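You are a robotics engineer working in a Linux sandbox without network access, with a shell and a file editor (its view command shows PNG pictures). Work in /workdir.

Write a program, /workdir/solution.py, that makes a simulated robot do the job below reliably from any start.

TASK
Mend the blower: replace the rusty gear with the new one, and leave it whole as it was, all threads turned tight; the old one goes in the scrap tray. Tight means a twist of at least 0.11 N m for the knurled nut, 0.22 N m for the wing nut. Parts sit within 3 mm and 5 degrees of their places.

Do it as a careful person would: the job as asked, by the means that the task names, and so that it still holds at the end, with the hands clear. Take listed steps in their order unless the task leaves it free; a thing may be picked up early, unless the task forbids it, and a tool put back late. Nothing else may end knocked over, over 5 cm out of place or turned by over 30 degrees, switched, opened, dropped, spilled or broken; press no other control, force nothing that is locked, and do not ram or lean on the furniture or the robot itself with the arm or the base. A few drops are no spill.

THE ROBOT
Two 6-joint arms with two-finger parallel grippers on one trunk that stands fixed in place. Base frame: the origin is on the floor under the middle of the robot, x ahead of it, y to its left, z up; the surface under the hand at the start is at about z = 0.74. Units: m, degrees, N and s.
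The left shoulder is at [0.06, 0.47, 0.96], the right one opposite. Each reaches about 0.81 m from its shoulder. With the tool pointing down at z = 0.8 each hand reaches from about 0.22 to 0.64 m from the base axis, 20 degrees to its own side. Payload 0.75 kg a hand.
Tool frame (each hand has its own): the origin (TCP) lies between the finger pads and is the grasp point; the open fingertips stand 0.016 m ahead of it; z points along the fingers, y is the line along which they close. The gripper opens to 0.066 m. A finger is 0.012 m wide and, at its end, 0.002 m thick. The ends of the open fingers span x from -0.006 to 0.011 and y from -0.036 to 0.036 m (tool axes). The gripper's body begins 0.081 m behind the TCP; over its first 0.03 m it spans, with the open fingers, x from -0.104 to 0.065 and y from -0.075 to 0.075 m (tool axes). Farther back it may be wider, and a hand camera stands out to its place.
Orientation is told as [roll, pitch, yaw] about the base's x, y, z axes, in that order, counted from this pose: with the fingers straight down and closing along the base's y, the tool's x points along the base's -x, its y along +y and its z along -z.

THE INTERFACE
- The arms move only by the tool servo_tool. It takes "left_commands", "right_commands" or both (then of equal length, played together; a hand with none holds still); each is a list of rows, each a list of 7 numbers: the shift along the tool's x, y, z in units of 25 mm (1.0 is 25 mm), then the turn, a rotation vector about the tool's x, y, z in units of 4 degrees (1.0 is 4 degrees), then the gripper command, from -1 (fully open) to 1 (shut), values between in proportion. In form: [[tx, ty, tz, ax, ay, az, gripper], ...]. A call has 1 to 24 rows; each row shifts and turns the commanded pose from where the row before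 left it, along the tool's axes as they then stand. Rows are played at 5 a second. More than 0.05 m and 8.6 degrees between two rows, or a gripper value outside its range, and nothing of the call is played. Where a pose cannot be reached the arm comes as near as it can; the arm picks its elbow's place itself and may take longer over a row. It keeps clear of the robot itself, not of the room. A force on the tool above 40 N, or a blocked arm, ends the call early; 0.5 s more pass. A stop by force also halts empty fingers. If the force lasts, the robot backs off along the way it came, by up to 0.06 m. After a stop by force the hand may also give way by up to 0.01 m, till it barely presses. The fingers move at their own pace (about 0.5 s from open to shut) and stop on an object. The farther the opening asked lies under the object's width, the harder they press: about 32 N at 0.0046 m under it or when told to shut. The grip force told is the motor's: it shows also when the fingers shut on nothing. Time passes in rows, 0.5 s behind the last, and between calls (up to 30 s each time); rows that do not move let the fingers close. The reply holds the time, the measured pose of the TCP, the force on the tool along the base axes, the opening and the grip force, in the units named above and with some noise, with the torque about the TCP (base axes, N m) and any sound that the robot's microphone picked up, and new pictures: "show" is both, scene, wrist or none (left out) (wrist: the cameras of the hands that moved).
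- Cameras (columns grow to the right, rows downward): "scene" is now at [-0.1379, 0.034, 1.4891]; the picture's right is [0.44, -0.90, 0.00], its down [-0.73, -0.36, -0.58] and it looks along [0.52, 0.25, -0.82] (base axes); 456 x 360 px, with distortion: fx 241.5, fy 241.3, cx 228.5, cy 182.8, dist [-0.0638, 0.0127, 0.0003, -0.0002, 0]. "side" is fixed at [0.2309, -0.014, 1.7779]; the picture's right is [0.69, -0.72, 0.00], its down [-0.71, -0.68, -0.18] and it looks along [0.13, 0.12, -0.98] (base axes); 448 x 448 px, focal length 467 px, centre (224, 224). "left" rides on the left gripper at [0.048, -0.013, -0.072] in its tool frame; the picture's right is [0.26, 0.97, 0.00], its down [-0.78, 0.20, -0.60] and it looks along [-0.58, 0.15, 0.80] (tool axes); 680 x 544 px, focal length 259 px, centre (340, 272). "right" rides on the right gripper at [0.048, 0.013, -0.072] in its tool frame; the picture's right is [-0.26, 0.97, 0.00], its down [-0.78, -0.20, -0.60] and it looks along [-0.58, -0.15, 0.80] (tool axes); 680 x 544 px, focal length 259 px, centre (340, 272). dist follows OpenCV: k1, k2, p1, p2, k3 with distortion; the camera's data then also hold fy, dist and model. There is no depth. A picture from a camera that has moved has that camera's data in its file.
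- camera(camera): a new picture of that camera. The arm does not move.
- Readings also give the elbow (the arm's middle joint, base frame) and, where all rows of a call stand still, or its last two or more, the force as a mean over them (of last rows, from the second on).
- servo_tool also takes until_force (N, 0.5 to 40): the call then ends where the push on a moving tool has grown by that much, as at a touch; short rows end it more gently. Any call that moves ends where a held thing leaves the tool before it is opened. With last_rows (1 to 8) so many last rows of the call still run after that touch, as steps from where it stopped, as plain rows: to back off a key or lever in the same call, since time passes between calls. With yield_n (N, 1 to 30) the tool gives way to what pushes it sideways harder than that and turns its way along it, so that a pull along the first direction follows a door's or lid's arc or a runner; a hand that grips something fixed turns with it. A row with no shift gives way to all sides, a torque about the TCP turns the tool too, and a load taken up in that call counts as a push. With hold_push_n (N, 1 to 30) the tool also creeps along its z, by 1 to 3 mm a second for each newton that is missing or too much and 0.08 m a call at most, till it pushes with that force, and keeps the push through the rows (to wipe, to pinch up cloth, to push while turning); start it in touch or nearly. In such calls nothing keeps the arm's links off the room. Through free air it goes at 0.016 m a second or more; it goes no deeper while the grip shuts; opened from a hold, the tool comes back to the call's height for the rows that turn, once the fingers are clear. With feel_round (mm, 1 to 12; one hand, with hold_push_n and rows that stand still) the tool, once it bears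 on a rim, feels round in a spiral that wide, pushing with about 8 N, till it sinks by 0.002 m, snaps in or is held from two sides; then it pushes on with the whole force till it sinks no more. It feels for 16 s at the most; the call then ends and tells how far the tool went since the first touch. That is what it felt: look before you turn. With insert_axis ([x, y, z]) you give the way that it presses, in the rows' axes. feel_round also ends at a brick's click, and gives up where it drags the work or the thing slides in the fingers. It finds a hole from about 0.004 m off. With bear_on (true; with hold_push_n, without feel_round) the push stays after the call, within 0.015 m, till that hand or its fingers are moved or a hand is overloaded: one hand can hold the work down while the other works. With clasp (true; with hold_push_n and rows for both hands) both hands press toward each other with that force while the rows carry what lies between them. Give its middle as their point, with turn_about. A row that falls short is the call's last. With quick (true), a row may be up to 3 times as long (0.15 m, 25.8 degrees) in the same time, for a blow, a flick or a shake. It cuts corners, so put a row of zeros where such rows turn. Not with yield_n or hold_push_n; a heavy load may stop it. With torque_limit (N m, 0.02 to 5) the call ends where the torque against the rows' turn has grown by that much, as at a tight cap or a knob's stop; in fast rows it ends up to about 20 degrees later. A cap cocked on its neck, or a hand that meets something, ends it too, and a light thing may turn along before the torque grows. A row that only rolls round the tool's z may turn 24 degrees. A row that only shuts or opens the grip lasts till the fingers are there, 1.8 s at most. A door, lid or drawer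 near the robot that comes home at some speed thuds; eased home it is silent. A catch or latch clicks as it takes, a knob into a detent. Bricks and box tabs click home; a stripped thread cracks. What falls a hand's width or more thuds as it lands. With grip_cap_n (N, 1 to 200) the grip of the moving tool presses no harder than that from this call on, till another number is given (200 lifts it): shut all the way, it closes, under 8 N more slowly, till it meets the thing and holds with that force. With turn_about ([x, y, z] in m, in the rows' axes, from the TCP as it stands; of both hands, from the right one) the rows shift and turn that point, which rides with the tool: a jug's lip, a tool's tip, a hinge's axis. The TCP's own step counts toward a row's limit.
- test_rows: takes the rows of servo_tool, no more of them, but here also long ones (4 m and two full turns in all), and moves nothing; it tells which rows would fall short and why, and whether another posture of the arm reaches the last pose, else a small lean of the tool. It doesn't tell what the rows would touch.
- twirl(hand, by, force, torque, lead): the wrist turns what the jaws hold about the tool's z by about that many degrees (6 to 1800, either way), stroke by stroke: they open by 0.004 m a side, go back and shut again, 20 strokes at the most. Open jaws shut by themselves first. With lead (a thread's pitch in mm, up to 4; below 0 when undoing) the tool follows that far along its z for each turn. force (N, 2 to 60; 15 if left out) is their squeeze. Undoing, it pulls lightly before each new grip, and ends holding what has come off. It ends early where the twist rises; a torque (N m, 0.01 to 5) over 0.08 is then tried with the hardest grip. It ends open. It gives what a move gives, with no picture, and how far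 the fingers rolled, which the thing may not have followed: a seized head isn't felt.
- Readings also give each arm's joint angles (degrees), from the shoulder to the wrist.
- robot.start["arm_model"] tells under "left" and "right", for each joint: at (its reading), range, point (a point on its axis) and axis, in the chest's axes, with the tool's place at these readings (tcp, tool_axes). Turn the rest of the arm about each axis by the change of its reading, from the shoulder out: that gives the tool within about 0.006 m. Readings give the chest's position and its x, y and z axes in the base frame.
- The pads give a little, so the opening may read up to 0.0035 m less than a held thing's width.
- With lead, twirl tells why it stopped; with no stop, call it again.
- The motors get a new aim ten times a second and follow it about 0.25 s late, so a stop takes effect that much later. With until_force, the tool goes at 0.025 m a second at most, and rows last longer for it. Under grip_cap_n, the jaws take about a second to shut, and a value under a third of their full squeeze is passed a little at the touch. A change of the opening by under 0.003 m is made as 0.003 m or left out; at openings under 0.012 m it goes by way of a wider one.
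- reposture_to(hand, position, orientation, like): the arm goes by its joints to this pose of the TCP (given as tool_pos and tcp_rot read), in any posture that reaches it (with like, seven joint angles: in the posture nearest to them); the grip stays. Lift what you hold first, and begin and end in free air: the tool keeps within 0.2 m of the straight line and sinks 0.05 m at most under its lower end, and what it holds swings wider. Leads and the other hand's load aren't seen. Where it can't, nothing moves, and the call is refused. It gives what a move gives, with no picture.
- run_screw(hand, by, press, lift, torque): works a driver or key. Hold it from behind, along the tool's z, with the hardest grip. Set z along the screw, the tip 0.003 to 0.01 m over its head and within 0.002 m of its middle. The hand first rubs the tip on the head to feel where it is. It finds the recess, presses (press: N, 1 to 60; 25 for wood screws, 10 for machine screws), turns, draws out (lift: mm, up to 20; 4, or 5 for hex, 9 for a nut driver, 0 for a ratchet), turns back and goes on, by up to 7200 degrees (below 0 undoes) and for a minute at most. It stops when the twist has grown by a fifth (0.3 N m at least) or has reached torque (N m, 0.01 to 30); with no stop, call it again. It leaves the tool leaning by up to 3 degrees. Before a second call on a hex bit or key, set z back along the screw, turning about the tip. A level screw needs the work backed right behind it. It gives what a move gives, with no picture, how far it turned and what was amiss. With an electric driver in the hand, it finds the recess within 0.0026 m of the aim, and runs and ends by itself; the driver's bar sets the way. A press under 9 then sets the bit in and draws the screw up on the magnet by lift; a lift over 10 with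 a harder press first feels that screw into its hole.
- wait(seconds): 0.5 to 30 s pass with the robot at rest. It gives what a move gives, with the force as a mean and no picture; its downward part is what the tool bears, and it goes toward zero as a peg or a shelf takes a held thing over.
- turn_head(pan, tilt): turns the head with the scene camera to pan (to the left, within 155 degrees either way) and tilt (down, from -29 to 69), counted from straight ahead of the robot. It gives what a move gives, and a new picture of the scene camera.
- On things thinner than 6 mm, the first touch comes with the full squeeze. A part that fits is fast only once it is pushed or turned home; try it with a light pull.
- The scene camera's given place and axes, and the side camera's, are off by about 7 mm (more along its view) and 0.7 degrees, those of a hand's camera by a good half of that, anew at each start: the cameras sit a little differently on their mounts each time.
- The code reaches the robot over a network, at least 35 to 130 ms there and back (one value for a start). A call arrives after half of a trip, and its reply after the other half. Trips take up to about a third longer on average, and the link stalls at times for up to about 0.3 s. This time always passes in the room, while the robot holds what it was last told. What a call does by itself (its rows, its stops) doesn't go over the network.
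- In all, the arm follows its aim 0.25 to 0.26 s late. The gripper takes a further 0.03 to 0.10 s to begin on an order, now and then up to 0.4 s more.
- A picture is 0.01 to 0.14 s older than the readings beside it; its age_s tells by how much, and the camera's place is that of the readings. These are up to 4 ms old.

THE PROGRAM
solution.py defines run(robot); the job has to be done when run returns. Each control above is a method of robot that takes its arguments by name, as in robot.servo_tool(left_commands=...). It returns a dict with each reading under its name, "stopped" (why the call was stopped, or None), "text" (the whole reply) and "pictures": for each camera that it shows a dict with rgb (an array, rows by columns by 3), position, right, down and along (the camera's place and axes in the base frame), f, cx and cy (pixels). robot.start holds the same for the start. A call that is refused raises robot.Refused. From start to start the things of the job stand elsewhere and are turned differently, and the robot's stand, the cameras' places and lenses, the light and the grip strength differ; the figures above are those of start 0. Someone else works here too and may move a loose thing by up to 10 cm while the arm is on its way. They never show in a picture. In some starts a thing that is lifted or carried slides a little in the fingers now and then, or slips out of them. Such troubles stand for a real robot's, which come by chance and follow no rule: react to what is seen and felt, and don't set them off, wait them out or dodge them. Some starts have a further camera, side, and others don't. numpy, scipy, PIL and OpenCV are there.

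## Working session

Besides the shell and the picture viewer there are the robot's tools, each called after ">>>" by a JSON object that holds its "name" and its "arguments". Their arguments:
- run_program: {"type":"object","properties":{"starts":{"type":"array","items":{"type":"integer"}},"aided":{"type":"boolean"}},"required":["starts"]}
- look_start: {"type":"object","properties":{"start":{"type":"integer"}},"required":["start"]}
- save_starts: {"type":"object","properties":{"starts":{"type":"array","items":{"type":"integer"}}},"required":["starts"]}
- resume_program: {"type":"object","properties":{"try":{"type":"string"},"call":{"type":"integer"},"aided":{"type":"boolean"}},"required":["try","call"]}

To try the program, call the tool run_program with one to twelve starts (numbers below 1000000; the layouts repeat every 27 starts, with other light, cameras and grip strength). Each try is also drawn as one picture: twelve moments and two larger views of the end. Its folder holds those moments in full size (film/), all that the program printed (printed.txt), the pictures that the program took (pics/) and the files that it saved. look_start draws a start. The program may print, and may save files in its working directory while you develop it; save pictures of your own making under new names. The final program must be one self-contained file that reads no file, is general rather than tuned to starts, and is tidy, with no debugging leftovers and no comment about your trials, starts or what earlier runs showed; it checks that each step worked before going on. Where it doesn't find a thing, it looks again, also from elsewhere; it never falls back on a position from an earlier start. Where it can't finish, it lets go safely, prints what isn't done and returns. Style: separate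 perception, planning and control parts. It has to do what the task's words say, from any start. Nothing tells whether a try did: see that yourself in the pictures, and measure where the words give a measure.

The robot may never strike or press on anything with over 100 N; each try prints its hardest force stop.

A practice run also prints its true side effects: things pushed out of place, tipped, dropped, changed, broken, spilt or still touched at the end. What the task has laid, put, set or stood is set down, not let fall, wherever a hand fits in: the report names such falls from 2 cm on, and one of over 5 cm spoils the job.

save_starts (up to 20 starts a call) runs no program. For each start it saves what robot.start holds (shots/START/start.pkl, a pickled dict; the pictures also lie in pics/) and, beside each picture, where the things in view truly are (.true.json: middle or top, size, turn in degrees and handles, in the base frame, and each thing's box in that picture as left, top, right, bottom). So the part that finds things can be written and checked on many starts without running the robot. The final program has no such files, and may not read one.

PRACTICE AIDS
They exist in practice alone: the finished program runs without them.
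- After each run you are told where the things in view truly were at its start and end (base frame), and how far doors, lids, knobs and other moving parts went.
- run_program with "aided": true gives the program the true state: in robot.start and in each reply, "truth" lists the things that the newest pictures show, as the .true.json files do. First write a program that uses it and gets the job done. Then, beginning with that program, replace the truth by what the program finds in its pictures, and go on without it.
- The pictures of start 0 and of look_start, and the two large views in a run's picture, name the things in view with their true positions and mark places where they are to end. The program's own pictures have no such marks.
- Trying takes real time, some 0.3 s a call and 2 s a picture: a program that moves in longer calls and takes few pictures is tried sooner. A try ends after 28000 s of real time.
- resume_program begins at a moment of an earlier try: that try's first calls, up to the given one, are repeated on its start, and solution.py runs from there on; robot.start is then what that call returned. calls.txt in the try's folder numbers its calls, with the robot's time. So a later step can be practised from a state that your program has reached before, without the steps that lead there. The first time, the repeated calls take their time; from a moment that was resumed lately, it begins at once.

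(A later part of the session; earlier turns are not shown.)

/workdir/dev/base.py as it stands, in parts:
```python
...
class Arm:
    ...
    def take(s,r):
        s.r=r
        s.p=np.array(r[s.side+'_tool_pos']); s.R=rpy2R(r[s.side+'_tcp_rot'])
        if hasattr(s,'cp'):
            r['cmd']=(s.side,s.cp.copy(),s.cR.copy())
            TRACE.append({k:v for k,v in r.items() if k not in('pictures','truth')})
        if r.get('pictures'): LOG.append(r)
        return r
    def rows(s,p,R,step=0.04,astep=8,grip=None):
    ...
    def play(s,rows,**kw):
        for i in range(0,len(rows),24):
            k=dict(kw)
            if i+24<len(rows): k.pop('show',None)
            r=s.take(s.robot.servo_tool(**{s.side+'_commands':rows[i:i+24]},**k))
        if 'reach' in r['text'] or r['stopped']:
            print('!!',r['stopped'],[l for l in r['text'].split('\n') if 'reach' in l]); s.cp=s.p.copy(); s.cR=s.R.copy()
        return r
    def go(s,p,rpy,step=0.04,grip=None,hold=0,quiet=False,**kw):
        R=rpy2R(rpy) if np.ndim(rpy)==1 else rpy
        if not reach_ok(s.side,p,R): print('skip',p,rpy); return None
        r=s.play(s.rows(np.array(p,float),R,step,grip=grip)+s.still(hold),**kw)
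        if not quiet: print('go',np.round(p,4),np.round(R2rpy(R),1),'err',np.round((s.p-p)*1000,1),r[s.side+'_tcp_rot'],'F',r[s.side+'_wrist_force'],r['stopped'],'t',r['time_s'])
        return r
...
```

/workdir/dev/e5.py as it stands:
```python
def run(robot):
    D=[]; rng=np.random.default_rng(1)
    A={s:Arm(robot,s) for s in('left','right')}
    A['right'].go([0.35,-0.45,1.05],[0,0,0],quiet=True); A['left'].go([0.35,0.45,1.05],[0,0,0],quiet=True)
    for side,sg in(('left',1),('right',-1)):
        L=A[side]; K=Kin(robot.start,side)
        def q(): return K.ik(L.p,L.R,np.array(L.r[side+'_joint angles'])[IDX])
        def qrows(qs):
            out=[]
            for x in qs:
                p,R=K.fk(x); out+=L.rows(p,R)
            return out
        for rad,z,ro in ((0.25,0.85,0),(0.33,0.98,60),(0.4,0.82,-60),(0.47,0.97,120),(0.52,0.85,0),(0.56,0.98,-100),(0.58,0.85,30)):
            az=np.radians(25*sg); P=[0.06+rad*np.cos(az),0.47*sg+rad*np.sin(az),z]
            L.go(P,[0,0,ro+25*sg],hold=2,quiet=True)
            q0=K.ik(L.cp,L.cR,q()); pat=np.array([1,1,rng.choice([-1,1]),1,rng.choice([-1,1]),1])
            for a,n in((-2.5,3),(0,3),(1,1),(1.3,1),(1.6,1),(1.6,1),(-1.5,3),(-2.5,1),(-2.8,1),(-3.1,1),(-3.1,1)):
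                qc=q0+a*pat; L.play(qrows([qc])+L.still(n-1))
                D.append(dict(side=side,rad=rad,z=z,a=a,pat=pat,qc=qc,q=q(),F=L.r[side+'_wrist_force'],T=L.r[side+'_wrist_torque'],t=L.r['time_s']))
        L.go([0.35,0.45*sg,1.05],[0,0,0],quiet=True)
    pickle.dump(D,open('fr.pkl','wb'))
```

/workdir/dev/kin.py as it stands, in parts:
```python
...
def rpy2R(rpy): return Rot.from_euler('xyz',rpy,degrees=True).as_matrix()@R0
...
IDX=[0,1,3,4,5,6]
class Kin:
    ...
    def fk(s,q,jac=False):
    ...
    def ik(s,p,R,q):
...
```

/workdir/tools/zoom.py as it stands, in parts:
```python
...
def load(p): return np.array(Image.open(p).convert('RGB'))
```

>>> {"name": "run_program", "arguments": {"starts": [1,2,3], "aided": true}}

```text
start 1: the program ran to its end; ended at 187 s after 172 calls; force stops 0; side effects: none; picture: runs/007_start1/film.png
truly, at the start (base frame, m): blower housing middle [0.413, 0.098, 0.81], turned -98.0 degrees; new gear middle [0.458, 0.306, 0.757], turned 156.0 degrees; crank wheel middle [0.421, 0.157, 0.836], turned -98.0 degrees; gear bridge middle [0.417, 0.125, 0.83], turned -98.0 degrees; crank middle [0.383, 0.162, 0.886], turned 172.0 degrees; knurled nut middle [0.421, 0.157, 0.879], turned -98.0 degrees; wing nut middle [0.428, 0.203, 0.846], turned -98.0 degrees; wing nut middle [0.405, 0.048, 0.846], turned -98.0 degrees; rusty gear middle [0.415, 0.117, 0.808], turned -98.0 degrees; tray top [0.433, -0.192, 0.744], turned -66.0 degrees; scrap tray middle [0.433, -0.192, 0.754], turned -66.0 degrees
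truly, at the end (base frame, m): blower housing middle [0.413, 0.098, 0.81], turned -98.0 degrees; new gear middle [0.458, 0.306, 0.757], turned 156.0 degrees; crank wheel middle [0.421, 0.157, 0.836], turned -98.0 degrees; gear bridge middle [0.417, 0.125, 0.83], turned -98.0 degrees; crank middle [0.383, 0.162, 0.886], turned 172.0 degrees; knurled nut middle [0.421, 0.157, 0.879], turned -98.0 degrees; wing nut middle [0.428, 0.203, 0.846], turned -98.0 degrees; wing nut middle [0.405, 0.048, 0.846], turned -98.0 degrees; rusty gear middle [0.415, 0.117, 0.808], turned -98.0 degrees; tray top [0.433, -0.192, 0.744], turned -66.0 degrees; scrap tray middle [0.433, -0.192, 0.754], turned -66.0 degrees
6 at its end (1 is at the shoulder); short by 0.011 m and 1.0 degrees)']
!! None ['left hand out of reach, approached as far as the arm can: row 1 (row 1: joint 6 at its end (1 is at the shoulder); short by 0.01 m and 1.0 degrees)']
!! None ['left hand out of reach, approached as far as the arm can: row 1 (row 1: joint 6 at its end (1 is at the shoulder); short by 0.009 m and 1.0 degrees)']
skip [np.float64(0.567532360740524), np.float64(0.7066662265747917), 0.98] [0, 0, -75]
!! None ['left hand out of reach, approached as far as the arm can: row 2 (row 2: joint 6 at its end (1 is at the shoulder); short by 0.023 m and 1.0 degrees)']
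!! None ['left hand out of reach, approached as far as the arm can: row 1 (row 1: joint 6 at its end (1 is at the shoulder); short by 0.019 m and 1.0 degrees)']
!! None ['left hand out of reach, approached as far as the arm can: row 1 (row 1: joint 6 at its end (1 is at the shoulder); short by 0.014 m and 1.0 degrees)']
!! None ['left hand out of reach, approached as far as the arm can: row 1 (row 1: joint 6 at its end (1 is at the shoulder); short by 0.015 m and 1.0 degrees)']
!! None ['left hand out of reach, approached as far as the arm can: row 1 (row 1: joint 6 at its end (1 is at the shoulder); short by 0.013 m and 1.0 degrees)']
!! None ['left hand out of reach, approached as far as the arm can: row 1 (row 1: joint 6 at its end (1 is at the shoulder); short by 0.012 m and 7.0 degrees)']
!! None ['left hand out of reach, approached as far as the arm can: row 1 (row 1: joint 6 at its end (1 is at the shoulder); short by 0.019 m and 2.0 degrees)']
!! None ['left hand out of reach, approached as far as the arm can: row 1 (row 1: joint 6 at its end (1 is at the shoulder); short by 0.012 m and 1.0 degrees)']
!! None ['left hand out of reach, approached as far as the arm can: row 1 (row 1: joint 6 at its end (1 is at the shoulder); short by 0.02 m and 2.0 degrees)']
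!! None ['left hand out of reach, approached as far as the arm can: row 1 (row 1: joint 6 at its end (1 is at the shoulder); short by 0.02 m and 2.0 degrees)']
!! None ['left hand out of reach, approached as far as the arm can: row 1 (row 1: joint 6 at its end (1 is at the shoulder); short by 0.019 m and 2.0 degrees)']
!! None ['left hand out of reach, approached as far as the arm can: row 1 (row 1: joint 6 at its end (1 is at the shoulder); short by 0.017 m and 2.0 degrees)']
skip [np.float64(0.567532360740524), np.float64(-0.7066662265747917), 0.98] [0, 0, -125]

start 2: the program ran to its end; ended at 189 s after 172 calls; force stops 0; side effects: none; picture: runs/007_start2/film.png
truly, at the start (base frame, m): blower housing middle [0.433, 0.096, 0.81], turned -91.0 degrees; new gear middle [0.287, 0.276, 0.757], turned -43.0 degrees; crank wheel middle [0.433, 0.156, 0.836], turned -91.0 degrees; gear bridge middle [0.433, 0.124, 0.83], turned -91.0 degrees; crank middle [0.395, 0.156, 0.886], turned 179.0 degrees; knurled nut middle [0.433, 0.156, 0.879], turned -91.0 degrees; wing nut middle [0.434, 0.202, 0.846], turned -91.0 degrees; wing nut middle [0.432, 0.046, 0.846], turned -91.0 degrees; rusty gear middle [0.433, 0.115, 0.808], turned -91.0 degrees; tray top [0.359, -0.24, 0.744], turned -87.0 degrees; scrap tray middle [0.359, -0.24, 0.754], turned -87.0 degrees
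truly, at the end (base frame, m): blower housing middle [0.433, 0.096, 0.81], turned -91.0 degrees; new gear middle [0.287, 0.276, 0.757], turned -43.0 degrees; crank wheel middle [0.433, 0.156, 0.836], turned -91.0 degrees; gear bridge middle [0.433, 0.124, 0.83], turned -91.0 degrees; crank middle [0.395, 0.156, 0.886], turned 179.0 degrees; knurled nut middle [0.433, 0.156, 0.879], turned -91.0 degrees; wing nut middle [0.434, 0.202, 0.846], turned -91.0 degrees; wing nut middle [0.432, 0.046, 0.846], turned -91.0 degrees; rusty gear middle [0.433, 0.115, 0.808], turned -91.0 degrees; tray top [0.359, -0.24, 0.744], turned -87.0 degrees; scrap tray middle [0.359, -0.24, 0.754], turned -87.0 degrees
 6 at its end (1 is at the shoulder); short by 0.009 m and 1.0 degrees)']
!! None ['left hand out of reach, approached as far as the arm can: row 1 (row 1: joint 6 at its end (1 is at the shoulder); short by 0.009 m and 1.0 degrees)']
!! None ['left hand out of reach, approached as far as the arm can: row 1 (row 1: joint 6 at its end (1 is at the shoulder); short by 0.009 m and 1.0 degrees)']
skip [np.float64(0.567532360740524), np.float64(0.7066662265747917), 0.98] [0, 0, -75]
!! None ['left hand out of reach, approached as far as the arm can: row 2 (row 2: joint 6 at its end (1 is at the shoulder); short by 0.023 m and 1.0 degrees)']
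!! None ['left hand out of reach, approached as far as the arm can: row 2 (row 2: joint 6 at its end (1 is at the shoulder); short by 0.01 m and 1.0 degrees)']
!! None ['left hand out of reach, approached as far as the arm can: row 1 (row 1: joint 6 at its end (1 is at the shoulder); short by 0.021 m and 1.0 degrees)']
!! None ['left hand out of reach, approached as far as the arm can: row 1 (row 1: joint 6 at its end (1 is at the shoulder); short by 0.019 m and 1.0 degrees)']
!! None ['left hand out of reach, approached as far as the arm can: row 1 (row 1: joint 6 at its end (1 is at the shoulder); short by 0.02 m and 1.0 degrees)']
!! None ['left hand out of reach, approached as far as the arm can: row 1 (row 1: joint 6 at its end (1 is at the shoulder); short by 0.015 m and 1.0 degrees)']
!! None ['left hand out of reach, approached as far as the arm can: row 1 (row 1: joint 6 at its end (1 is at the shoulder); short by 0.012 m and 7.0 degrees)']
!! None ['left hand out of reach, approached as far as the arm can: row 1 (row 1: joint 6 at its end (1 is at the shoulder); short by 0.02 m and 2.0 degrees)']
!! None ['left hand out of reach, approached as far as the arm can: row 1 (row 1: joint 6 at its end (1 is at the shoulder); short by 0.012 m and 1.0 degrees)']
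!! None ['left hand out of reach, approached as far as the arm can: row 1 (row 1: joint 6 at its end (1 is at the shoulder); short by 0.01 m and 1.0 degrees)']
!! None ['left hand out of reach, approached as far as the arm can: row 1 (row 1: joint 6 at its end (1 is at the shoulder); short by 0.013 m and 1.0 degrees)']
!! None ['left hand out of reach, approached as far as the arm can: row 1 (row 1: joint 6 at its end (1 is at the shoulder); short by 0.009 m and 1.0 degrees)']
skip [np.float64(0.567532360740524), np.float64(-0.7066662265747917), 0.98] [0, 0, -125]

start 3: the program ran to its end; ended at 196 s after 172 calls; force stops 0; side effects: none; picture: runs/007_start3/film.png
truly, at the start (base frame, m): blower housing middle [0.407, 0.087, 0.81], turned -84.0 degrees; new gear middle [0.577, 0.101, 0.757], turned 12.0 degrees; crank wheel middle [0.401, 0.146, 0.836], turned -84.0 degrees; gear bridge middle [0.404, 0.115, 0.83], turned -84.0 degrees; crank middle [0.363, 0.142, 0.886], turned -174.0 degrees; knurled nut middle [0.401, 0.146, 0.879], turned -84.0 degrees; wing nut middle [0.396, 0.192, 0.846], turned -84.0 degrees; wing nut middle [0.412, 0.037, 0.846], turned -84.0 degrees; rusty gear middle [0.405, 0.106, 0.808], turned -84.0 degrees; tray top [0.363, -0.248, 0.744], turned -99.0 degrees; scrap tray middle [0.363, -0.248, 0.754], turned -99.0 degrees
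truly, at the end (base frame, m): blower housing middle [0.407, 0.087, 0.81], turned -84.0 degrees; new gear middle [0.577, 0.101, 0.757], turned 12.0 degrees; crank wheel middle [0.401, 0.146, 0.836], turned -84.0 degrees; gear bridge middle [0.404, 0.115, 0.83], turned -84.0 degrees; crank middle [0.363, 0.142, 0.886], turned -174.0 degrees; knurled nut middle [0.401, 0.146, 0.879], turned -84.0 degrees; wing nut middle [0.396, 0.192, 0.846], turned -84.0 degrees; wing nut middle [0.412, 0.037, 0.846], turned -84.0 degrees; rusty gear middle [0.405, 0.106, 0.808], turned -84.0 degrees; tray top [0.363, -0.248, 0.744], turned -99.0 degrees; scrap tray middle [0.363, -0.248, 0.754], turned -99.0 degrees
 6 at its end (1 is at the shoulder); short by 0.01 m and 1.0 degrees)']
!! None ['left hand out of reach, approached as far as the arm can: row 1 (row 1: joint 6 at its end (1 is at the shoulder); short by 0.01 m and 1.0 degrees)']
skip [np.float64(0.567532360740524), np.float64(0.7066662265747917), 0.98] [0, 0, -75]
!! None ['left hand out of reach, approached as far as the arm can: row 2 (row 2: joint 6 at its end (1 is at the shoulder); short by 0.022 m and 1.0 degrees)']
!! None ['left hand out of reach, approached as far as the arm can: row 2 (row 2: joint 6 at its end (1 is at the shoulder); short by 0.01 m and 1.0 degrees)']
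!! None ['left hand out of reach, approached as far as the arm can: row 1 (row 1: joint 6 at its end (1 is at the shoulder); short by 0.02 m and 1.0 degrees)']
!! None ['left hand out of reach, approached as far as the arm can: row 1 (row 1: joint 6 at its end (1 is at the shoulder); short by 0.019 m and 1.0 degrees)']
!! None ['left hand out of reach, approached as far as the arm can: row 1 (row 1: joint 6 at its end (1 is at the shoulder); short by 0.021 m and 1.0 degrees)']
!! None ['left hand out of reach, approached as far as the arm can: row 1 (row 1: joint 6 at its end (1 is at the shoulder); short by 0.017 m and 1.0 degrees)']
!! None ['left hand out of reach, approached as far as the arm can: row 1 (row 1: joint 6 at its end (1 is at the shoulder); short by 0.011 m and 7.0 degrees)']
!! None ['left hand out of reach, approached as far as the arm can: row 1 (row 1: joint 6 at its end (1 is at the shoulder); short by 0.018 m and 2.0 degrees)']
!! None ['left hand out of reach, approached as far as the arm can: row 1 (row 1: joint 6 at its end (1 is at the shoulder); short by 0.011 m and 1.0 degrees)']
!! None ['left hand out of reach, approached as far as the arm can: row 1 (row 1: joint 6 at its end (1 is at the shoulder); short by 0.017 m and 2.0 degrees)']
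!! None ['left hand out of reach, approached as far as the arm can: row 1 (row 1: joint 6 at its end (1 is at the shoulder); short by 0.015 m and 2.0 degrees)']
!! None ['left hand out of reach, approached as far as the arm can: row 1 (row 1: joint 6 at its end (1 is at the shoulder); short by 0.017 m and 2.0 degrees)']
!! None ['left hand out of reach, approached as far as the arm can: row 1 (row 1: joint 6 at its end (1 is at the shoulder); short by 0.015 m and 1.0 degrees)']
skip [np.float64(0.567532360740524), np.float64(-0.7066662265747917), 0.98] [0, 0, -125]
```

```bash
cd /workdir; cat > /tmp/a.py <<'E'
import pickle,numpy as np
np.set_printoptions(precision=2,suppress=True,linewidth=200)
for st in(1,2,3):
    D=pickle.load(open(f'runs/007_start{st}/fr.pkl','rb'))
    for i in range(0,len(D),11):
        d=D[i:i+11]; L=np.array([(x['qc']-x['q']) for x in d]); pat=d[0]['pat']
        if abs(d[0]['q'][5])>165 or d[0]['rad']==0.56: continue
        hi=np.where(pat>0,L[4],L[9]); lo=np.where(pat>0,L[9],L[4])
        print(st,d[0]['side'][0],d[0]['rad'],d[0]['z'],'hi',hi,'lo',lo)
D=pickle.load(open(f'runs/007_start1/fr.pkl','rb'))
for x in D[44:55]: print(x['a'],x['qc']-x['q'],x['q'],x['F'],x['T'],x['t'])
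E
python /tmp/a.py
```

```text
1 l 0.25 0.85 hi [ 0.02  0.39  0.28 -1.14  0.27  1.12] lo [-0.27 -1.25 -0.6  -1.52 -0.35  0.66]
1 l 0.33 0.98 hi [ 0.32  0.32 -0.04 -0.68  0.37  0.57] lo [ 0.24 -1.29 -0.77 -1.14 -0.2   0.64]
1 l 0.4 0.82 hi [ 0.04  0.14 -0.08 -1.12  0.47  0.93] lo [-0.43 -1.69 -0.55 -1.11  0.07  0.4 ]
1 r 0.25 0.85 hi [ 0.18  0.02 -0.04 -1.72  0.55  1.5 ] lo [-0.03 -1.05 -0.72 -1.81 -0.15  1.28]
1 r 0.33 0.98 hi [ 0.49  0.32 -0.23 -0.99  0.59  0.85] lo [ 0.7  -1.49 -0.95 -1.56 -0.13  0.79]
1 r 0.4 0.82 hi [ 0.11  0.1  -0.06 -1.56  0.76  1.27] lo [-0.15 -2.02 -0.84 -1.82  0.13  0.89]
1 r 0.47 0.97 hi [ 0.54 -0.13  0.25 -1.16  0.31  0.78] lo [ 0.38 -2.27 -0.75 -1.47  0.17  0.24]
1 r 0.52 0.85 hi [ 0.18 -0.19 -0.05 -1.05  0.48  1.04] lo [ 0.11 -2.44 -0.75 -1.56  0.41  0.57]
1 r 0.58 0.85 hi [ 0.14  0.41 -0.46 -0.89  1.27  0.5 ] lo [ 0.03 -2.73 -2.02 -1.58  0.36  0.09]
2 l 0.25 0.85 hi [ 0.12  0.12  0.54 -1.29  0.42  1.33] lo [-0.05 -1.35 -0.7  -1.86 -0.4   1.43]
2 l 0.33 0.98 hi [ 0.55  0.38  0.33 -0.65  0.15  0.97] lo [ 0.15 -1.3  -1.   -1.28  0.06  0.59]
2 l 0.4 0.82 hi [-0.31 -0.01  0.46 -0.8   0.34  0.68] lo [-0.36 -2.24 -0.6  -1.34 -0.11  0.42]
2 r 0.25 0.85 hi [ 0.3   0.03  0.12 -1.57  0.27  1.6 ] lo [ 0.19 -1.25 -0.6  -2.16 -0.39  1.84]
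2 r 0.33 0.98 hi [ 0.78  0.27 -0.17 -1.1   0.18  1.16] lo [ 0.87 -1.29 -1.25 -1.52  0.06  0.84]
2 r 0.4 0.82 hi [ 0.37 -0.19  0.17 -1.78  0.6   1.57] lo [-0.17 -2.27 -0.41 -1.68 -0.12  0.88]
2 r 0.47 0.97 hi [ 0.46 -0.2   0.17 -0.94  0.25  0.67] lo [ 0.14 -2.23 -1.06 -1.37 -0.08  0.36]
2 r 0.52 0.85 hi [ 0.15  0.02 -0.19 -1.07  0.52  0.82] lo [-0.07 -2.84 -0.71 -1.36 -0.03  0.23]
2 r 0.58 0.85 hi [ 0.21 -0.46  0.53 -1.05 -0.02  0.33] lo [ 0.07 -3.43 -0.39 -1.36 -0.63 -0.07]
3 l 0.25 0.85 hi [ 0.15  0.11  0.15 -1.29  0.13  1.16] lo [-0.07 -1.33 -0.49 -1.83 -0.14  1.28]
3 l 0.33 0.98 hi [ 0.34  0.16  0.25 -0.64  0.16  0.38] lo [ 0.19 -1.91 -0.46 -1.11 -0.46  0.65]
3 l 0.4 0.82 hi [ 0.06  0.09  0.28 -1.08  0.22  1.04] lo [-0.25 -2.33 -0.61 -1.4   0.04  0.85]
3 r 0.25 0.85 hi [ 0.13  0.04 -0.12 -1.42  0.5   1.05] lo [-0.29 -1.32 -0.83 -1.79  0.05  1.01]
3 r 0.33 0.98 hi [ 0.72  0.1  -0.1  -1.2   0.33  1.05] lo [ 0.57 -1.64 -1.15 -1.56  0.22  0.85]
3 r 0.4 0.82 hi [ 0.15 -0.29  0.12 -1.65  0.42  1.28] lo [-0.22 -2.43 -0.69 -2.   -0.12  0.66]
3 r 0.47 0.97 hi [ 0.68 -0.29 -0.13 -1.07  0.09  1.04] lo [ 0.49 -2.79 -0.44 -1.55 -0.25  0.43]
3 r 0.52 0.85 hi [ 0.18 -0.02 -0.39 -1.07  0.65  0.95] lo [-0.01 -2.91 -0.65 -1.48 -0.12  0.43]
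3 r 0.58 0.85 hi [ 0.32 -0.46 -0.5  -1.05  0.29  0.66] lo [ 0.05 -2.85 -0.49 -1.44  0.14  0.4 ]
-2.5 [-2.2  -1.68  1.29 -1.56  2.44 -2.16] [ -25.2    12.47   95.97  -12.88   72.84 -175.28] [11.0, 4.5, -1.0] [-0.01, -0.19, -0.01] 59.8
0 [ 0.23  0.87 -0.48  0.07 -0.5   0.  ] [ -25.12   12.42   95.24  -12.01   73.28 -174.95] [-2.4, -0.6, -2.5] [0.05, 0.09, -0.02] 61.0
1 [ 0.29  1.68 -0.61  0.25 -0.63  0.04] [ -24.19   12.6    94.36  -11.19   72.4  -173.98] [-8.5, -3.5, -1.7] [0.04, 0.27, -0.03] 61.8
1.3 [ 0.36  1.66 -0.63  0.28 -0.62  0.03] [ -23.95   12.93   94.09  -10.92   72.09 -173.67] [-9.6, -2.6, -1.3] [0.0, 0.28, -0.05] 62.5
1.6 [ 0.33  1.78 -0.6   0.31 -0.71 -0.05] [ -23.63   13.11   93.75  -10.65   71.89 -173.29] [-9.1, -3.7, -1.7] [-0.03, 0.24, 0.01] 63.3
1.6 [ 0.32  1.76 -0.55  0.3  -0.72  0.04] [ -23.62   13.13   93.71  -10.64   71.9  -173.38] [-9.2, -3.0, 0.0] [0.0, 0.23, 0.04] 64.1
-1.5 [-0.36 -0.05 -0.1   0.16  0.01 -0.92] [ -26.03   11.84   96.36  -13.6    74.27 -175.52] [10.5, 4.8, -0.4] [-0.04, -0.23, -0.03] 65.4
-2.5 [-1.35 -1.02  0.85 -0.84  1.02 -1.91] [ -26.04   11.81   96.41  -13.6    74.25 -175.53] [10.3, 4.2, -0.8] [0.03, -0.22, -0.01] 66.2
-2.8 [-1.4  -0.59  0.34 -0.24  0.93 -2.43] [ -26.29   11.07   97.22  -14.5    74.64 -175.31] [10.8, 4.5, 0.2] [0.01, -0.3, -0.06] 67.0
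-3.1 [-1.65 -0.6   0.28  0.51  0.28 -3.03] [ -26.34   10.79   97.58  -15.54   75.59 -175.01] [10.6, 4.4, 0.5] [0.0, -0.22, -0.06] 67.7
-3.1 [-1.49 -0.34 -0.24  0.51  0.35 -2.98] [ -26.51   10.53   98.09  -15.55   75.53 -175.06] [10.3, 5.0, -0.5] [-0.12, 0.0, 0.02] 68.5
```

```bash
cd /workdir; python - <<'E'
s=open('dev/e5.py').read()
s=s.replace("""    A['right'].go([0.35,-0.45,1.05],[0,0,0],quiet=True); A['left'].go([0.35,0.45,1.05],[0,0,0],quiet=True)
""","""    for side,sg in(('right',-1),('left',1)):
        a=A[side]; P=[0.35,0.45*sg,1.05]; r=a.take(robot.reposture_to(hand=side,position=P,orientation=[0,0,0])); a.cp=np.array(P); a.cR=rpy2R([0,0,0])
    print(r['text'][:900])
""").replace("(0.47,0.97,120)","(0.47,0.97,70)").replace("(0.56,0.98,-100)","(0.55,0.93,-70)")
open('dev/e5.py','w').write(s)
E
cat dev/kin.py dev/base.py dev/e5.py > solution.py
```

```text
(no output)
```

>>> {"name": "run_program", "arguments": {"starts": [1,2], "aided": true}}

```text
start 1: the program ran to its end; ended at 195 s after 172 calls; force stops 0; side effects: none; picture: runs/008_start1/film.png
truly, at the start (base frame, m): blower housing middle [0.413, 0.098, 0.81], turned -98.0 degrees; new gear middle [0.458, 0.306, 0.757], turned 156.0 degrees; crank wheel middle [0.421, 0.157, 0.836], turned -98.0 degrees; gear bridge middle [0.417, 0.125, 0.83], turned -98.0 degrees; crank middle [0.383, 0.162, 0.886], turned 172.0 degrees; knurled nut middle [0.421, 0.157, 0.879], turned -98.0 degrees; wing nut middle [0.428, 0.203, 0.846], turned -98.0 degrees; wing nut middle [0.405, 0.048, 0.846], turned -98.0 degrees; rusty gear middle [0.415, 0.117, 0.808], turned -98.0 degrees; tray top [0.433, -0.192, 0.744], turned -66.0 degrees; scrap tray middle [0.433,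 -0.192, 0.754], turned -66.0 degrees
truly, at the end (base frame, m): blower housing middle [0.413, 0.098, 0.81], turned -98.0 degrees; new gear middle [0.458, 0.306, 0.757], turned 156.0 degrees; crank wheel middle [0.421, 0.157, 0.836], turned -98.0 degrees; gear bridge middle [0.417, 0.125, 0.83], turned -98.0 degrees; crank middle [0.383, 0.162, 0.886], turned 172.0 degrees; knurled nut middle [0.421, 0.157, 0.879], turned -98.0 degrees; wing nut middle [0.428, 0.203, 0.846], turned -98.0 degrees; wing nut middle [0.405, 0.048, 0.846], turned -98.0 degrees; rusty gear middle [0.415, 0.117, 0.808], turned -98.0 degrees; tray top [0.433, -0.192, 0.744], turned -66.0 degrees; scrap tray middle [0.433, -0.192, 0.754], turned -66.0 degrees
time_s: 3.2
left_tool_pos: [0.3515, 0.448, 1.043]
left_tcp_rot: [0.2, 1.4, -0.2]
left_wrist_force: [8.1, -1.3, 4.2]
left_wrist_torque: [-0.04, 0.24, 0.04]
left_opening: 0.0659
left_finger_force: 0.0
left_joint angles: [4.4, -11.6, 0.0, 106.0, -0.1, 87.0, 4.2]
left_elbow: [0.058, 0.47, 1.2661]
right_tool_pos: [0.3516, -0.4491, 1.043]
right_tcp_rot: [-0.1, 1.6, -0.1]
right_wrist_force: [8.4, 1.6, 4.4]
right_wrist_torque: [0.03, 0.31, -0.03]
right_opening: 0.0659
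right_finger_force: 0.0
right_joint angles: [4.1, -11.4, 0.0, 105.9, 0.0, 87.2, 4.2]
right_elbow: [0.0589, -0.4699, 1.266]
chest position: [0.0002, 0.0003, 0.96]
chest axes: [[1.0, 0.0, 0.0], [0.0, 1.0, 0.0], [0.0, 0.0, 1.0]]
head pan, tilt: [9.0, 44.6]

start 2: the program ran to its end; ended at 198 s after 172 calls; force stops 0; side effects: none; picture: runs/008_start2/film.png
truly, at the start (base frame, m): blower housing middle [0.433, 0.096, 0.81], turned -91.0 degrees; new gear middle [0.287, 0.276, 0.757], turned -43.0 degrees; crank wheel middle [0.433, 0.156, 0.836], turned -91.0 degrees; gear bridge middle [0.433, 0.124, 0.83], turned -91.0 degrees; crank middle [0.395, 0.156, 0.886], turned 179.0 degrees; knurled nut middle [0.433, 0.156, 0.879], turned -91.0 degrees; wing nut middle [0.434, 0.202, 0.846], turned -91.0 degrees; wing nut middle [0.432, 0.046, 0.846], turned -91.0 degrees; rusty gear middle [0.433, 0.115, 0.808], turned -91.0 degrees; tray top [0.359, -0.24, 0.744], turned -87.0 degrees; scrap tray middle [0.359, -0.24, 0.754], turned -87.0 degrees
truly, at the end (base frame, m): blower housing middle [0.433, 0.096, 0.81], turned -91.0 degrees; new gear middle [0.287, 0.276, 0.757], turned -43.0 degrees; crank wheel middle [0.433, 0.156, 0.836], turned -91.0 degrees; gear bridge middle [0.433, 0.124, 0.83], turned -91.0 degrees; crank middle [0.395, 0.156, 0.886], turned 179.0 degrees; knurled nut middle [0.433, 0.156, 0.879], turned -91.0 degrees; wing nut middle [0.434, 0.202, 0.846], turned -91.0 degrees; wing nut middle [0.432, 0.046, 0.846], turned -91.0 degrees; rusty gear middle [0.433, 0.115, 0.808], turned -91.0 degrees; tray top [0.359, -0.24, 0.744], turned -87.0 degrees; scrap tray middle [0.359, -0.24, 0.754], turned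 -87.0 degrees
time_s: 3.2
left_tool_pos: [0.3528, 0.4475, 1.0423]
left_tcp_rot: [0.1, 1.6, -0.1]
left_wrist_force: [11.2, -1.9, 3.5]
left_wrist_torque: [-0.07, 0.09, 0.06]
left_opening: 0.066
left_finger_force: 0.0
left_joint angles: [4.4, -11.2, 0.0, 105.7, 0.0, 87.1, 4.3]
left_elbow: [0.0599, 0.4701, 1.2658]
right_tool_pos: [0.3525, -0.4495, 1.0418]
right_tcp_rot: [-0.2, 1.7, -0.1]
right_wrist_force: [9.9, 0.9, 2.2]
right_wrist_torque: [-0.05, 0.06, -0.02]
right_opening: 0.066
right_finger_force: 0.1
right_joint angles: [4.1, -11.2, 0.0, 105.9, -0.1, 87.1, 4.1]
right_elbow: [0.0599, -0.4699, 1.2661]
chest position: [-0.0, 0.0, 0.96]
chest axes: [[1.0, 0.0001, 0.0], [-0.0001, 1.0, 0.0], [0.0, 0.0, 1.0]]
head pan, tilt: [-3.6, 60.7]
```

```bash
cd /workdir; cat > /tmp/a.py <<'E'
import pickle,numpy as np
np.set_printoptions(precision=2,suppress=True,linewidth=200)
for st in(1,2):
    D=pickle.load(open(f'runs/008_start{st}/fr.pkl','rb'))
    for i in range(0,len(D),11):
        d=D[i:i+11]; L=np.array([(x['qc']-x['q']) for x in d]); pat=d[0]['pat']
        a=L[2:5].mean(0); b=L[7:10].mean(0)
        hi=np.where(pat>0,a,b); lo=np.where(pat>0,b,a)
        print(st,d[0]['side'][0],d[0]['rad'],d[0]['z'],'hi',hi,'lo',lo)
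D=pickle.load(open(f'runs/008_start1/fr.pkl','rb'))
for x in D[44:55]: print(x['a'],x['qc']-x['q'],x['F'],x['T'],x['t'])
E
python /tmp/a.py
```

```text
1 l 0.25 0.85 hi [ 0.07  0.12  0.15  0.28  0.43 -0.02] lo [-0.08 -1.52 -0.83 -0.15 -0.2   0.05]
1 l 0.33 0.98 hi [ 0.08 -0.07 -0.01  0.33  0.32  0.13] lo [-0.36 -1.81 -0.64 -0.03 -0.3  -0.29]
1 l 0.4 0.82 hi [ 0.16 -0.21 -0.03  0.14  0.34  0.13] lo [-0.27 -2.13 -0.59 -0.06 -0.21 -0.18]
1 l 0.47 0.97 hi [ 0.15 -0.09 -0.18  0.15  0.37  0.27] lo [-0.22 -2.15 -1.25 -0.11  0.03 -0.14]
1 l 0.52 0.85 hi [ 0.19 -0.32 -0.09  0.01  0.27  0.18] lo [-0.06 -2.59 -0.71 -0.42 -0.44  0.11]
1 l 0.55 0.93 hi [ 0.16 -0.21 -0.64  0.14  0.17  0.38] lo [-0.2  -2.59 -0.8  -0.24  0.17 -0.34]
1 l 0.58 0.85 hi [ 0.17 -0.19 -0.21  0.07  0.37  0.41] lo [-0.22 -2.89 -1.17 -0.24 -0.09 -0.13]
1 r 0.25 0.85 hi [ 0.03 -0.17  0.14  0.2   0.41  0.02] lo [-0.14 -1.47 -0.67 -0.21 -0.3  -0.18]
1 r 0.33 0.98 hi [ 0.21  0.08 -0.06  0.14  0.49  0.26] lo [-0.18 -1.68 -0.89 -0.14 -0.28 -0.22]
1 r 0.4 0.82 hi [ 0.05  0.04 -0.16  0.23  0.45  0.08] lo [-0.01 -2.   -1.04 -0.17 -0.01 -0.01]
1 r 0.47 0.97 hi [ 0.1  -0.22 -0.06  0.25  0.33  0.15] lo [-0.16 -2.46 -0.74 -0.07 -0.31 -0.29]
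1 r 0.52 0.85 hi [ 0.16 -0.09 -0.64  0.03  0.76  0.32] lo [-0.03 -2.67 -1.06 -0.24 -0.09 -0.06]
1 r 0.55 0.93 hi [ 0.11 -0.13 -0.65  0.07  0.33  0.18] lo [-0.08 -2.75 -0.84 -0.26  0.32 -0.19]
1 r 0.58 0.85 hi [ 0.1  -0.39 -0.44  0.2   0.47  0.09] lo [-0.12 -2.88 -1.01 -0.22  0.06 -0.39]
2 l 0.25 0.85 hi [0.27 0.09 0.14 0.23 0.68 0.26] lo [-0.03 -1.57 -1.18 -0.2  -0.11  0.  ]
2 l 0.33 0.98 hi [ 0.15 -0.04  0.03  0.24  0.4   0.12] lo [-0.28 -1.83 -1.05 -0.14 -0.14 -0.31]
2 l 0.4 0.82 hi [-0.12 -0.54 -0.24  0.41  0.88 -0.27] lo [-0.22 -2.32 -0.66 -0.21  0.28 -0.27]
2 l 0.47 0.97 hi [ 0.11  0.04 -0.61  0.13  0.81  0.24] lo [-0.29 -2.9  -0.78 -0.27  0.   -0.3 ]
2 l 0.52 0.85 hi [-0.06 -0.28 -0.04  0.27  0.39 -0.03] lo [-0.35 -2.71 -0.67 -0.12 -0.3  -0.5 ]
2 l 0.55 0.93 hi [ 0.12  0.01 -0.22  0.21  0.08  0.09] lo [-0.35 -2.96 -1.   -0.06 -0.29 -0.27]
2 l 0.58 0.85 hi [ 0.28 -0.11 -0.15  0.18  0.83  0.31] lo [-0.15 -2.97 -1.59 -0.41 -0.18 -0.16]
2 r 0.25 0.85 hi [-0.25  0.28 -0.22  0.07  0.08 -0.13] lo [-0.16 -0.95 -0.63 -0.2  -0.59 -0.09]
2 r 0.33 0.98 hi [ 0.29  0.13 -0.27  0.2   0.39  0.28] lo [-0.21 -1.78 -0.84 -0.06 -0.15 -0.21]
2 r 0.4 0.82 hi [ 0.2  -0.36  0.16  0.32  0.47  0.13] lo [-0.1  -2.38 -0.2   0.14 -0.57 -0.3 ]
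2 r 0.47 0.97 hi [-0.05 -0.03 -0.06  0.38  0.22 -0.09] lo [-0.37 -2.24 -1.22  0.02  0.03 -0.49]
2 r 0.52 0.85 hi [ 0.05 -0.15 -0.11  0.36  0.24 -0.11] lo [-0.26 -2.57 -1.38 -0.02  0.02 -0.45]
2 r 0.55 0.93 hi [ 0.16 -0.44  0.18  0.38  0.55  0.23] lo [-0.15 -2.68 -1.27  0.01 -0.09 -0.18]
2 r 0.58 0.85 hi [ 0.18 -0.5   0.32  0.36  0.06  0.14] lo [-0.11 -3.29 -0.38  0.02 -0.34 -0.19]
-2.5 [-0.18 -2.55 -0.18 -0.14  0.32 -0.31] [13.2, 6.4, -3.9] [0.03, -0.22, 0.04] 60.5
0 [ 0.18 -0.12 -1.3   0.    0.22  0.08] [-10.1, -4.9, 1.0] [-0.01, 0.23, -0.05] 61.7
1 [ 0.19 -0.39 -0.6   0.03 -0.61  0.53] [-11.8, -5.4, 1.0] [-0.02, 0.27, -0.06] 62.5
1.3 [ 0.15 -0.3  -0.73  0.01 -0.34 -0.09] [-12.3, -4.9, 0.5] [-0.04, 0.22, 0.03] 63.2
1.6 [ 0.24 -0.28 -0.8  -0.01 -0.38  0.12] [-12.7, -4.3, 2.0] [-0.05, 0.22, -0.1] 64.0
1.6 [ 0.22 -0.33 -0.69 -0.   -0.43  0.1 ] [-12.1, -3.7, 1.7] [-0.03, 0.23, -0.05] 64.8
-1.5 [-0.11 -2.72  0.04 -0.2   0.11 -0.03] [14.2, 5.5, -4.0] [0.03, -0.25, 0.05] 66.2
-2.5 [-0.05 -2.62 -0.05 -0.34  0.26 -0.22] [11.2, 5.9, -4.0] [0.06, -0.17, 0.03] 66.9
-2.8 [-0.07 -2.65 -0.01 -0.44  0.19  0.31] [13.3, 6.4, -3.1] [0.07, -0.26, 0.05] 67.7
-3.1 [-0.07 -2.51 -0.21 -0.48  0.36  0.24] [14.4, 7.1, -4.1] [0.04, -0.18, 0.04] 68.5
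-3.1 [-0.05 -2.45 -0.3  -0.48  0.39  0.25] [13.2, 5.9, -4.0] [0.05, -0.19, 0.04] 69.2
```

```bash
cd /workdir; grep -v "^!!" runs/006_start4/printed.txt | cut -c1-150 | sed -n 1,75p
```

```text
go         cmd-meas [-0.08  0.44 -0.29  0.   -0.43  0.02] err [-2.4  1.4  2.3] F [-9.4, 8.59, -1.84] [0.18, 0.13, 0.02] 2.0
still      cmd-meas [-0.11  0.43 -0.26  0.07 -0.38 -0.01] err [-2.2  1.2  2.4] F [-9.76, 9.12, -2.04] [0.22, 0.08, 0.04] 3.1
still      cmd-meas [-0.06  0.42 -0.23  0.   -0.33  0.04] err [-1.9  1.1  2.5] F [-8.9, 8.54, -1.61] [0.22, 0.07, 0.0] 4.3
all+1      cmd-meas [ 0.15  0.34  0.65  0.05 -0.01  0.3 ] err [ 2.9 -0.8  6.1] F [1.16, -1.06, 2.82] [-0.13, -0.22, -0.05] 6.1
still      cmd-meas [ 0.15  0.26  0.7   0.05 -0.12  0.29] err [ 2.7 -0.7  5.7] F [1.08, -0.25, 2.76] [-0.07, -0.15, -0.03] 7.2
all-1      cmd-meas [-0.09 -2.07 -0.06 -0.29 -0.62 -0.06] err [ -2.4  -0.2 -19. ] F [1.06, -1.84, -4.63] [0.14, 0.19, 0.04] 9.0
still      cmd-meas [-0.06 -1.97 -0.12 -0.3  -0.53 -0.03] err [ -2.2  -0.1 -18.3] F [1.69, -2.11, -4.18] [0.14, 0.17, 0.05] 10.2
dither1.0  cmd-meas [ 0.08 -0.78 -0.17 -0.06  0.03 -0.01] err [ 0.   0.7 -7.7] F [3.22, -3.18, 0.13] [0.23, 0.12, -0.01] 15.9
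dither1.0  cmd-meas [-0.06 -0.36 -0.09 -0.14 -0.12 -0.15] err [-1.2 -0.2 -3.6] F [1.23, -1.8, 0.99] [0.16, 0.18, -0.01] 21.5
dither1.5  cmd-meas [-0.11 -0.72  0.21  0.01 -0.2  -0.21] err [-0.5 -0.8 -5.2] F [-3.19, 2.78, -2.41] [-0.04, -0.08, 0.02] 27.4
dither1.5  cmd-meas [-0.06 -1.32  0.68 -0.13 -0.34 -0.15] err [ 0.4 -1.8 -8.1] F [3.52, -3.3, -1.17] [-0.16, -0.14, -0.02] 33.3
0.15 [ 0.08  1.35 -0.51  0.2   0.36  0.16]
0.3 [ 0.14  1.34 -0.54  0.27  0.62  0.12]
0.44999999999999996 [ 0.34  1.29 -0.03  0.55  0.58  0.28]
0.6 [0.64 1.3  0.06 0.56 0.76 0.58]
0.75 [0.66 1.27 0.25 0.63 0.96 0.49]
0.8999999999999999 [0.78 1.22 0.76 1.05 0.79 0.58]
1.05 [0.9  1.27 0.67 1.06 1.11 0.69]
1.2 [1.14 1.24 1.28 1.07 0.94 0.91]
1.05 [1.15 1.25 1.21 1.07 1.14 0.82]
0.9 [0.97 1.22 0.88 1.06 1.23 0.65]
0.75 [0.92 1.31 0.74 0.84 1.21 0.61]
0.6 [0.74 1.29 0.08 0.76 1.39 0.46]
0.45 [ 0.68  1.35 -0.01  0.55  1.21  0.41]
0.3 [0.42 1.28 0.06 0.54 0.93 0.16]
0.15 [0.28 1.22 0.12 0.48 0.29 0.14]
0.0 [ 0.18  1.25  0.05  0.05  0.33 -0.03]
-0.15 [ 0.1   1.22 -0.39  0.05  0.37 -0.11]
-0.3 [-0.19  1.28 -0.65 -0.02  0.37 -0.29]
-0.45 [-0.33  1.16 -0.47 -0.22 -0.33 -0.32]
-0.6 [-0.44  1.22 -0.69 -0.5  -0.47 -0.41]
-0.75 [-0.62  1.15 -0.87 -0.49 -0.37 -0.49]
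go         cmd-meas [-0.41  0.89 -0.4  -0.54  0.43  0.06] err [-0.5 -3.5  3.1] F [1.15, -0.44, 4.4] [0.11, 0.27, -0.02] 57.3
still      cmd-meas [-0.39  0.84 -0.39 -0.57  0.37  0.11] err [-0.7 -3.4  2.9] F [0.74, -1.05, 4.62] [0.09, 0.23, -0.01] 58.4
still      cmd-meas [-0.45  0.84 -0.46 -0.44  0.42 -0.05] err [-1.  -3.3  2.6] F [0.34, -0.47, 4.53] [0.1, 0.21, -0.02] 59.6
all+1      cmd-meas [ 0.1   0.56  0.06 -0.9   0.09  0.93] err [ 1.5 -2.3  3. ] F [-0.87, 0.86, 2.81] [-0.09, -0.25, -0.03] 61.4
still      cmd-meas [ 0.08  0.56  0.05 -0.93  0.    0.93] err [ 1.1 -2.4  3. ] F [-1.88, 1.19, 1.72] [-0.09, -0.23, -0.01] 62.6
all-1      cmd-meas [-0.11 -1.15 -0.33 -1.12 -0.12  0.64] err [-5.3 -2.3 -7.8] F [1.4, -1.1, -5.81] [0.08, 0.23, 0.02] 64.3
still      cmd-meas [-0.09 -1.16 -0.25 -1.13 -0.19  0.66] err [-5.  -2.3 -7.5] F [3.14, -1.4, -4.77] [0.05, 0.25, 0.04] 65.5
dither1.0  cmd-meas [ 0.02 -0.19  0.12 -1.03 -0.07  0.63] err [-0.3 -2.5 -0.5] F [-0.16, 0.2, -0.62] [-0.11, -0.15, 0.05] 71.2
dither1.0  cmd-meas [-0.01 -0.27  0.16 -0.96 -0.23  0.54] err [-0.8 -2.4 -0.8] F [1.59, -0.28, -0.15] [0.03, 0.13, -0.04] 76.8
dither1.5  cmd-meas [ 0.    0.    0.01 -1.1   0.07  0.65] err [-0.3 -2.8  0.1] F [2.99, -0.89, 0.7] [-0.01, 0.23, 0.02] 82.5
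dither1.5  cmd-meas [ 0.07 -0.12 -0.11 -0.93 -0.03  0.6 ] err [-1.5 -1.7 -1. ] F [-1.02, 0.46, -0.7] [-0.01, 0.07, 0.06] 88.2
0.15 [-0.02  0.13  0.04  0.99  0.28 -0.6 ]
0.3 [ 0.23  0.13  0.06  0.86  0.27 -0.26]
0.44999999999999996 [ 0.21  0.14  0.09  1.48  0.44 -0.79]
0.6 [ 0.25  0.15  0.16  1.45  0.67 -0.24]
0.75 [ 0.46  0.08  0.33  1.56  0.85 -0.09]
0.8999999999999999 [0.69 0.21 0.54 1.53 0.83 0.06]
1.05 [1.14 0.28 0.79 1.53 0.81 0.51]
1.2 [1.13 0.38 1.05 2.04 1.07 0.45]
1.05 [1.06 0.46 1.07 2.08 1.08 0.45]
0.9 [1.04 0.61 0.96 1.95 1.06 0.52]
0.75 [ 0.69  0.65  0.82  1.9   1.17 -0.2 ]
0.6 [0.65 0.65 0.78 1.38 0.9  0.21]
0.45 [0.62 0.64 0.64 1.31 0.44 0.22]
0.3 [ 0.35  0.65  0.43  1.28  0.65 -0.42]
0.15 [ 0.13  0.63  0.43  1.24  0.58 -0.61]
0.0 [ 0.05  0.61  0.34  1.22  0.17 -0.58]
-0.15 [-0.13  0.63  0.17  1.11  0.04 -1.09]
-0.3 [-0.17  0.57  0.02  0.45 -0.04 -0.88]
-0.45 [-0.22  0.56 -0.24  0.36 -0.07 -0.86]
-0.6 [-0.45  0.47 -0.43  0.31 -0.4  -0.96]
-0.75 [-0.65  0.27 -0.68  0.19 -0.34 -1.08]
0.770 774.2 cmd-meas [-0.06  0.36  0.86 -1.22 -0.72  0.98] err [ 5.1 -3.4  4.2] F [1.33, 0.4, 4.29] [0.05, 0.19, -0.02] 113.7
0.766 771.0 cmd-meas [-0.13  0.55  0.81 -1.21 -0.76  0.92] err [ 5.2 -3.7  5. ] F [1.97, 0.11, 4.46] [0.03, 0.24, -0.02] 114.9
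0.762 767.2 cmd-meas [-0.1   0.66  0.69 -1.24 -0.75  1.08] err [ 4.7 -3.5  5.2] F [1.99, 0.37, 4.56] [0.05, 0.21, -0.11] 116.0
0.758 763.0 cmd-meas [-0.09  0.67  0.61 -1.3  -0.78  1.15] err [ 4.1 -3.4  5. ] F [1.42, 0.39, 4.93] [0.05, 0.27, -0.06] 117.2
0.754 759.1 cmd-meas [-0.18  0.72  0.56 -1.3  -0.67  0.98] err [ 4.2 -3.8  5.1] F [1.56, 0.73, 4.88] [0.08, 0.27, -0.09] 118.4
0.750 756.1 cmd-meas [-0.18  0.94  0.52 -1.33 -0.85  1.  ] err [ 4.1 -3.8  6.1] F [1.83, 0.84, 6.44] [0.06, 0.28, 0.01] 119.5
0.746 755.9 cmd-meas [-0.15  1.71  0.45 -1.3  -1.45  1.01] err [ 4.3 -3.6  9.9] F [-5.22, 3.36, 24.82] [0.06, 0.6, 0.0] 120.7
0.742 756.0 cmd-meas [-0. -0.  0.  0.  0. -0.] err [0. 0. 0.] F [-9.9, 4.42, 35.68] [-0.04, 0.18, 0.04] 121.9
0.738 756.0 cmd-meas [ 0. -0.  0. -0. -0.  0.] err [0. 0. 0.] F [-12.08, -3.6, 39.05] [-0.07, -0.21, 0.06] 122.9
0.734 755.9 cmd-meas [ 0. -0.  0.  0.  0. -0.] err [0. 0. 0.] F [-17.91, -1.33, 41.17] [-0.08, -0.12, 0.07] 123.9
0.730 756.0 cmd-meas [ 0. -0. -0.  0.  0.  0.] err [0. 0. 0.] F [-19.18, -1.33, 44.54] [-0.1, -0.09, 0.05] 124.9
```

```bash
cd /workdir; cat > dev/e6.py <<'E'
def run(robot):
    np.set_printoptions(precision=2,suppress=True,linewidth=200)
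    L=Arm(robot,'left'); K=Kin(robot.start,'left'); side='left'
    P=[0.55,0.55,0.88]; r=L.take(robot.reposture_to(hand=side,position=P,orientation=[0,0,0])); L.cp=np.array(P); L.cR=rpy2R([0,0,0])
    def q(): return K.ik(L.p,L.R,np.array(L.r[side+'_joint angles'])[IDX])
    def qrows(qs):
        out=[]
        for x in qs:
            p,R=K.fk(x); out+=L.rows(p,R)
        return out
    q0=K.ik(L.cp,L.cR,q()); qc=q0.copy()
    for i in range(4):
        L.play([[1e-4*(-1)**i,0,0,0,0,0,-1]]); print('tiny',q()-q0)
    for j in (0,2,3,4,5):
        for k in range(10):
            qc[j]+=0.12; L.play(qrows([qc])); print('j',j,'%.2f'%(qc[j]-q0[j]),q()-q0)
    for k in range(14):
        p=L.cp+[0,0,-0.001]; L.play(L.rows(p,L.cR)); qc=K.ik(L.cp,L.cR,qc); print('z',qc-q(),(L.p-L.cp)*1000)
    for k in range(6):
        for i in range(1):
            p=L.cp+[0,0,-0.004]; L.play(L.rows(p,L.cR,step=0.00051)); qc=K.ik(L.cp,L.cR,qc); print('z4slow',qc-q(),(L.p-L.cp)*1000)
    for k in range(6):
        p=L.cp+[0,0,-0.004]; L.play(L.rows(p,L.cR)); qc=K.ik(L.cp,L.cR,qc); print('z4',qc-q(),(L.p-L.cp)*1000)
E
cat dev/kin.py dev/base.py dev/e6.py > solution.py
```

```text
(no output)
```

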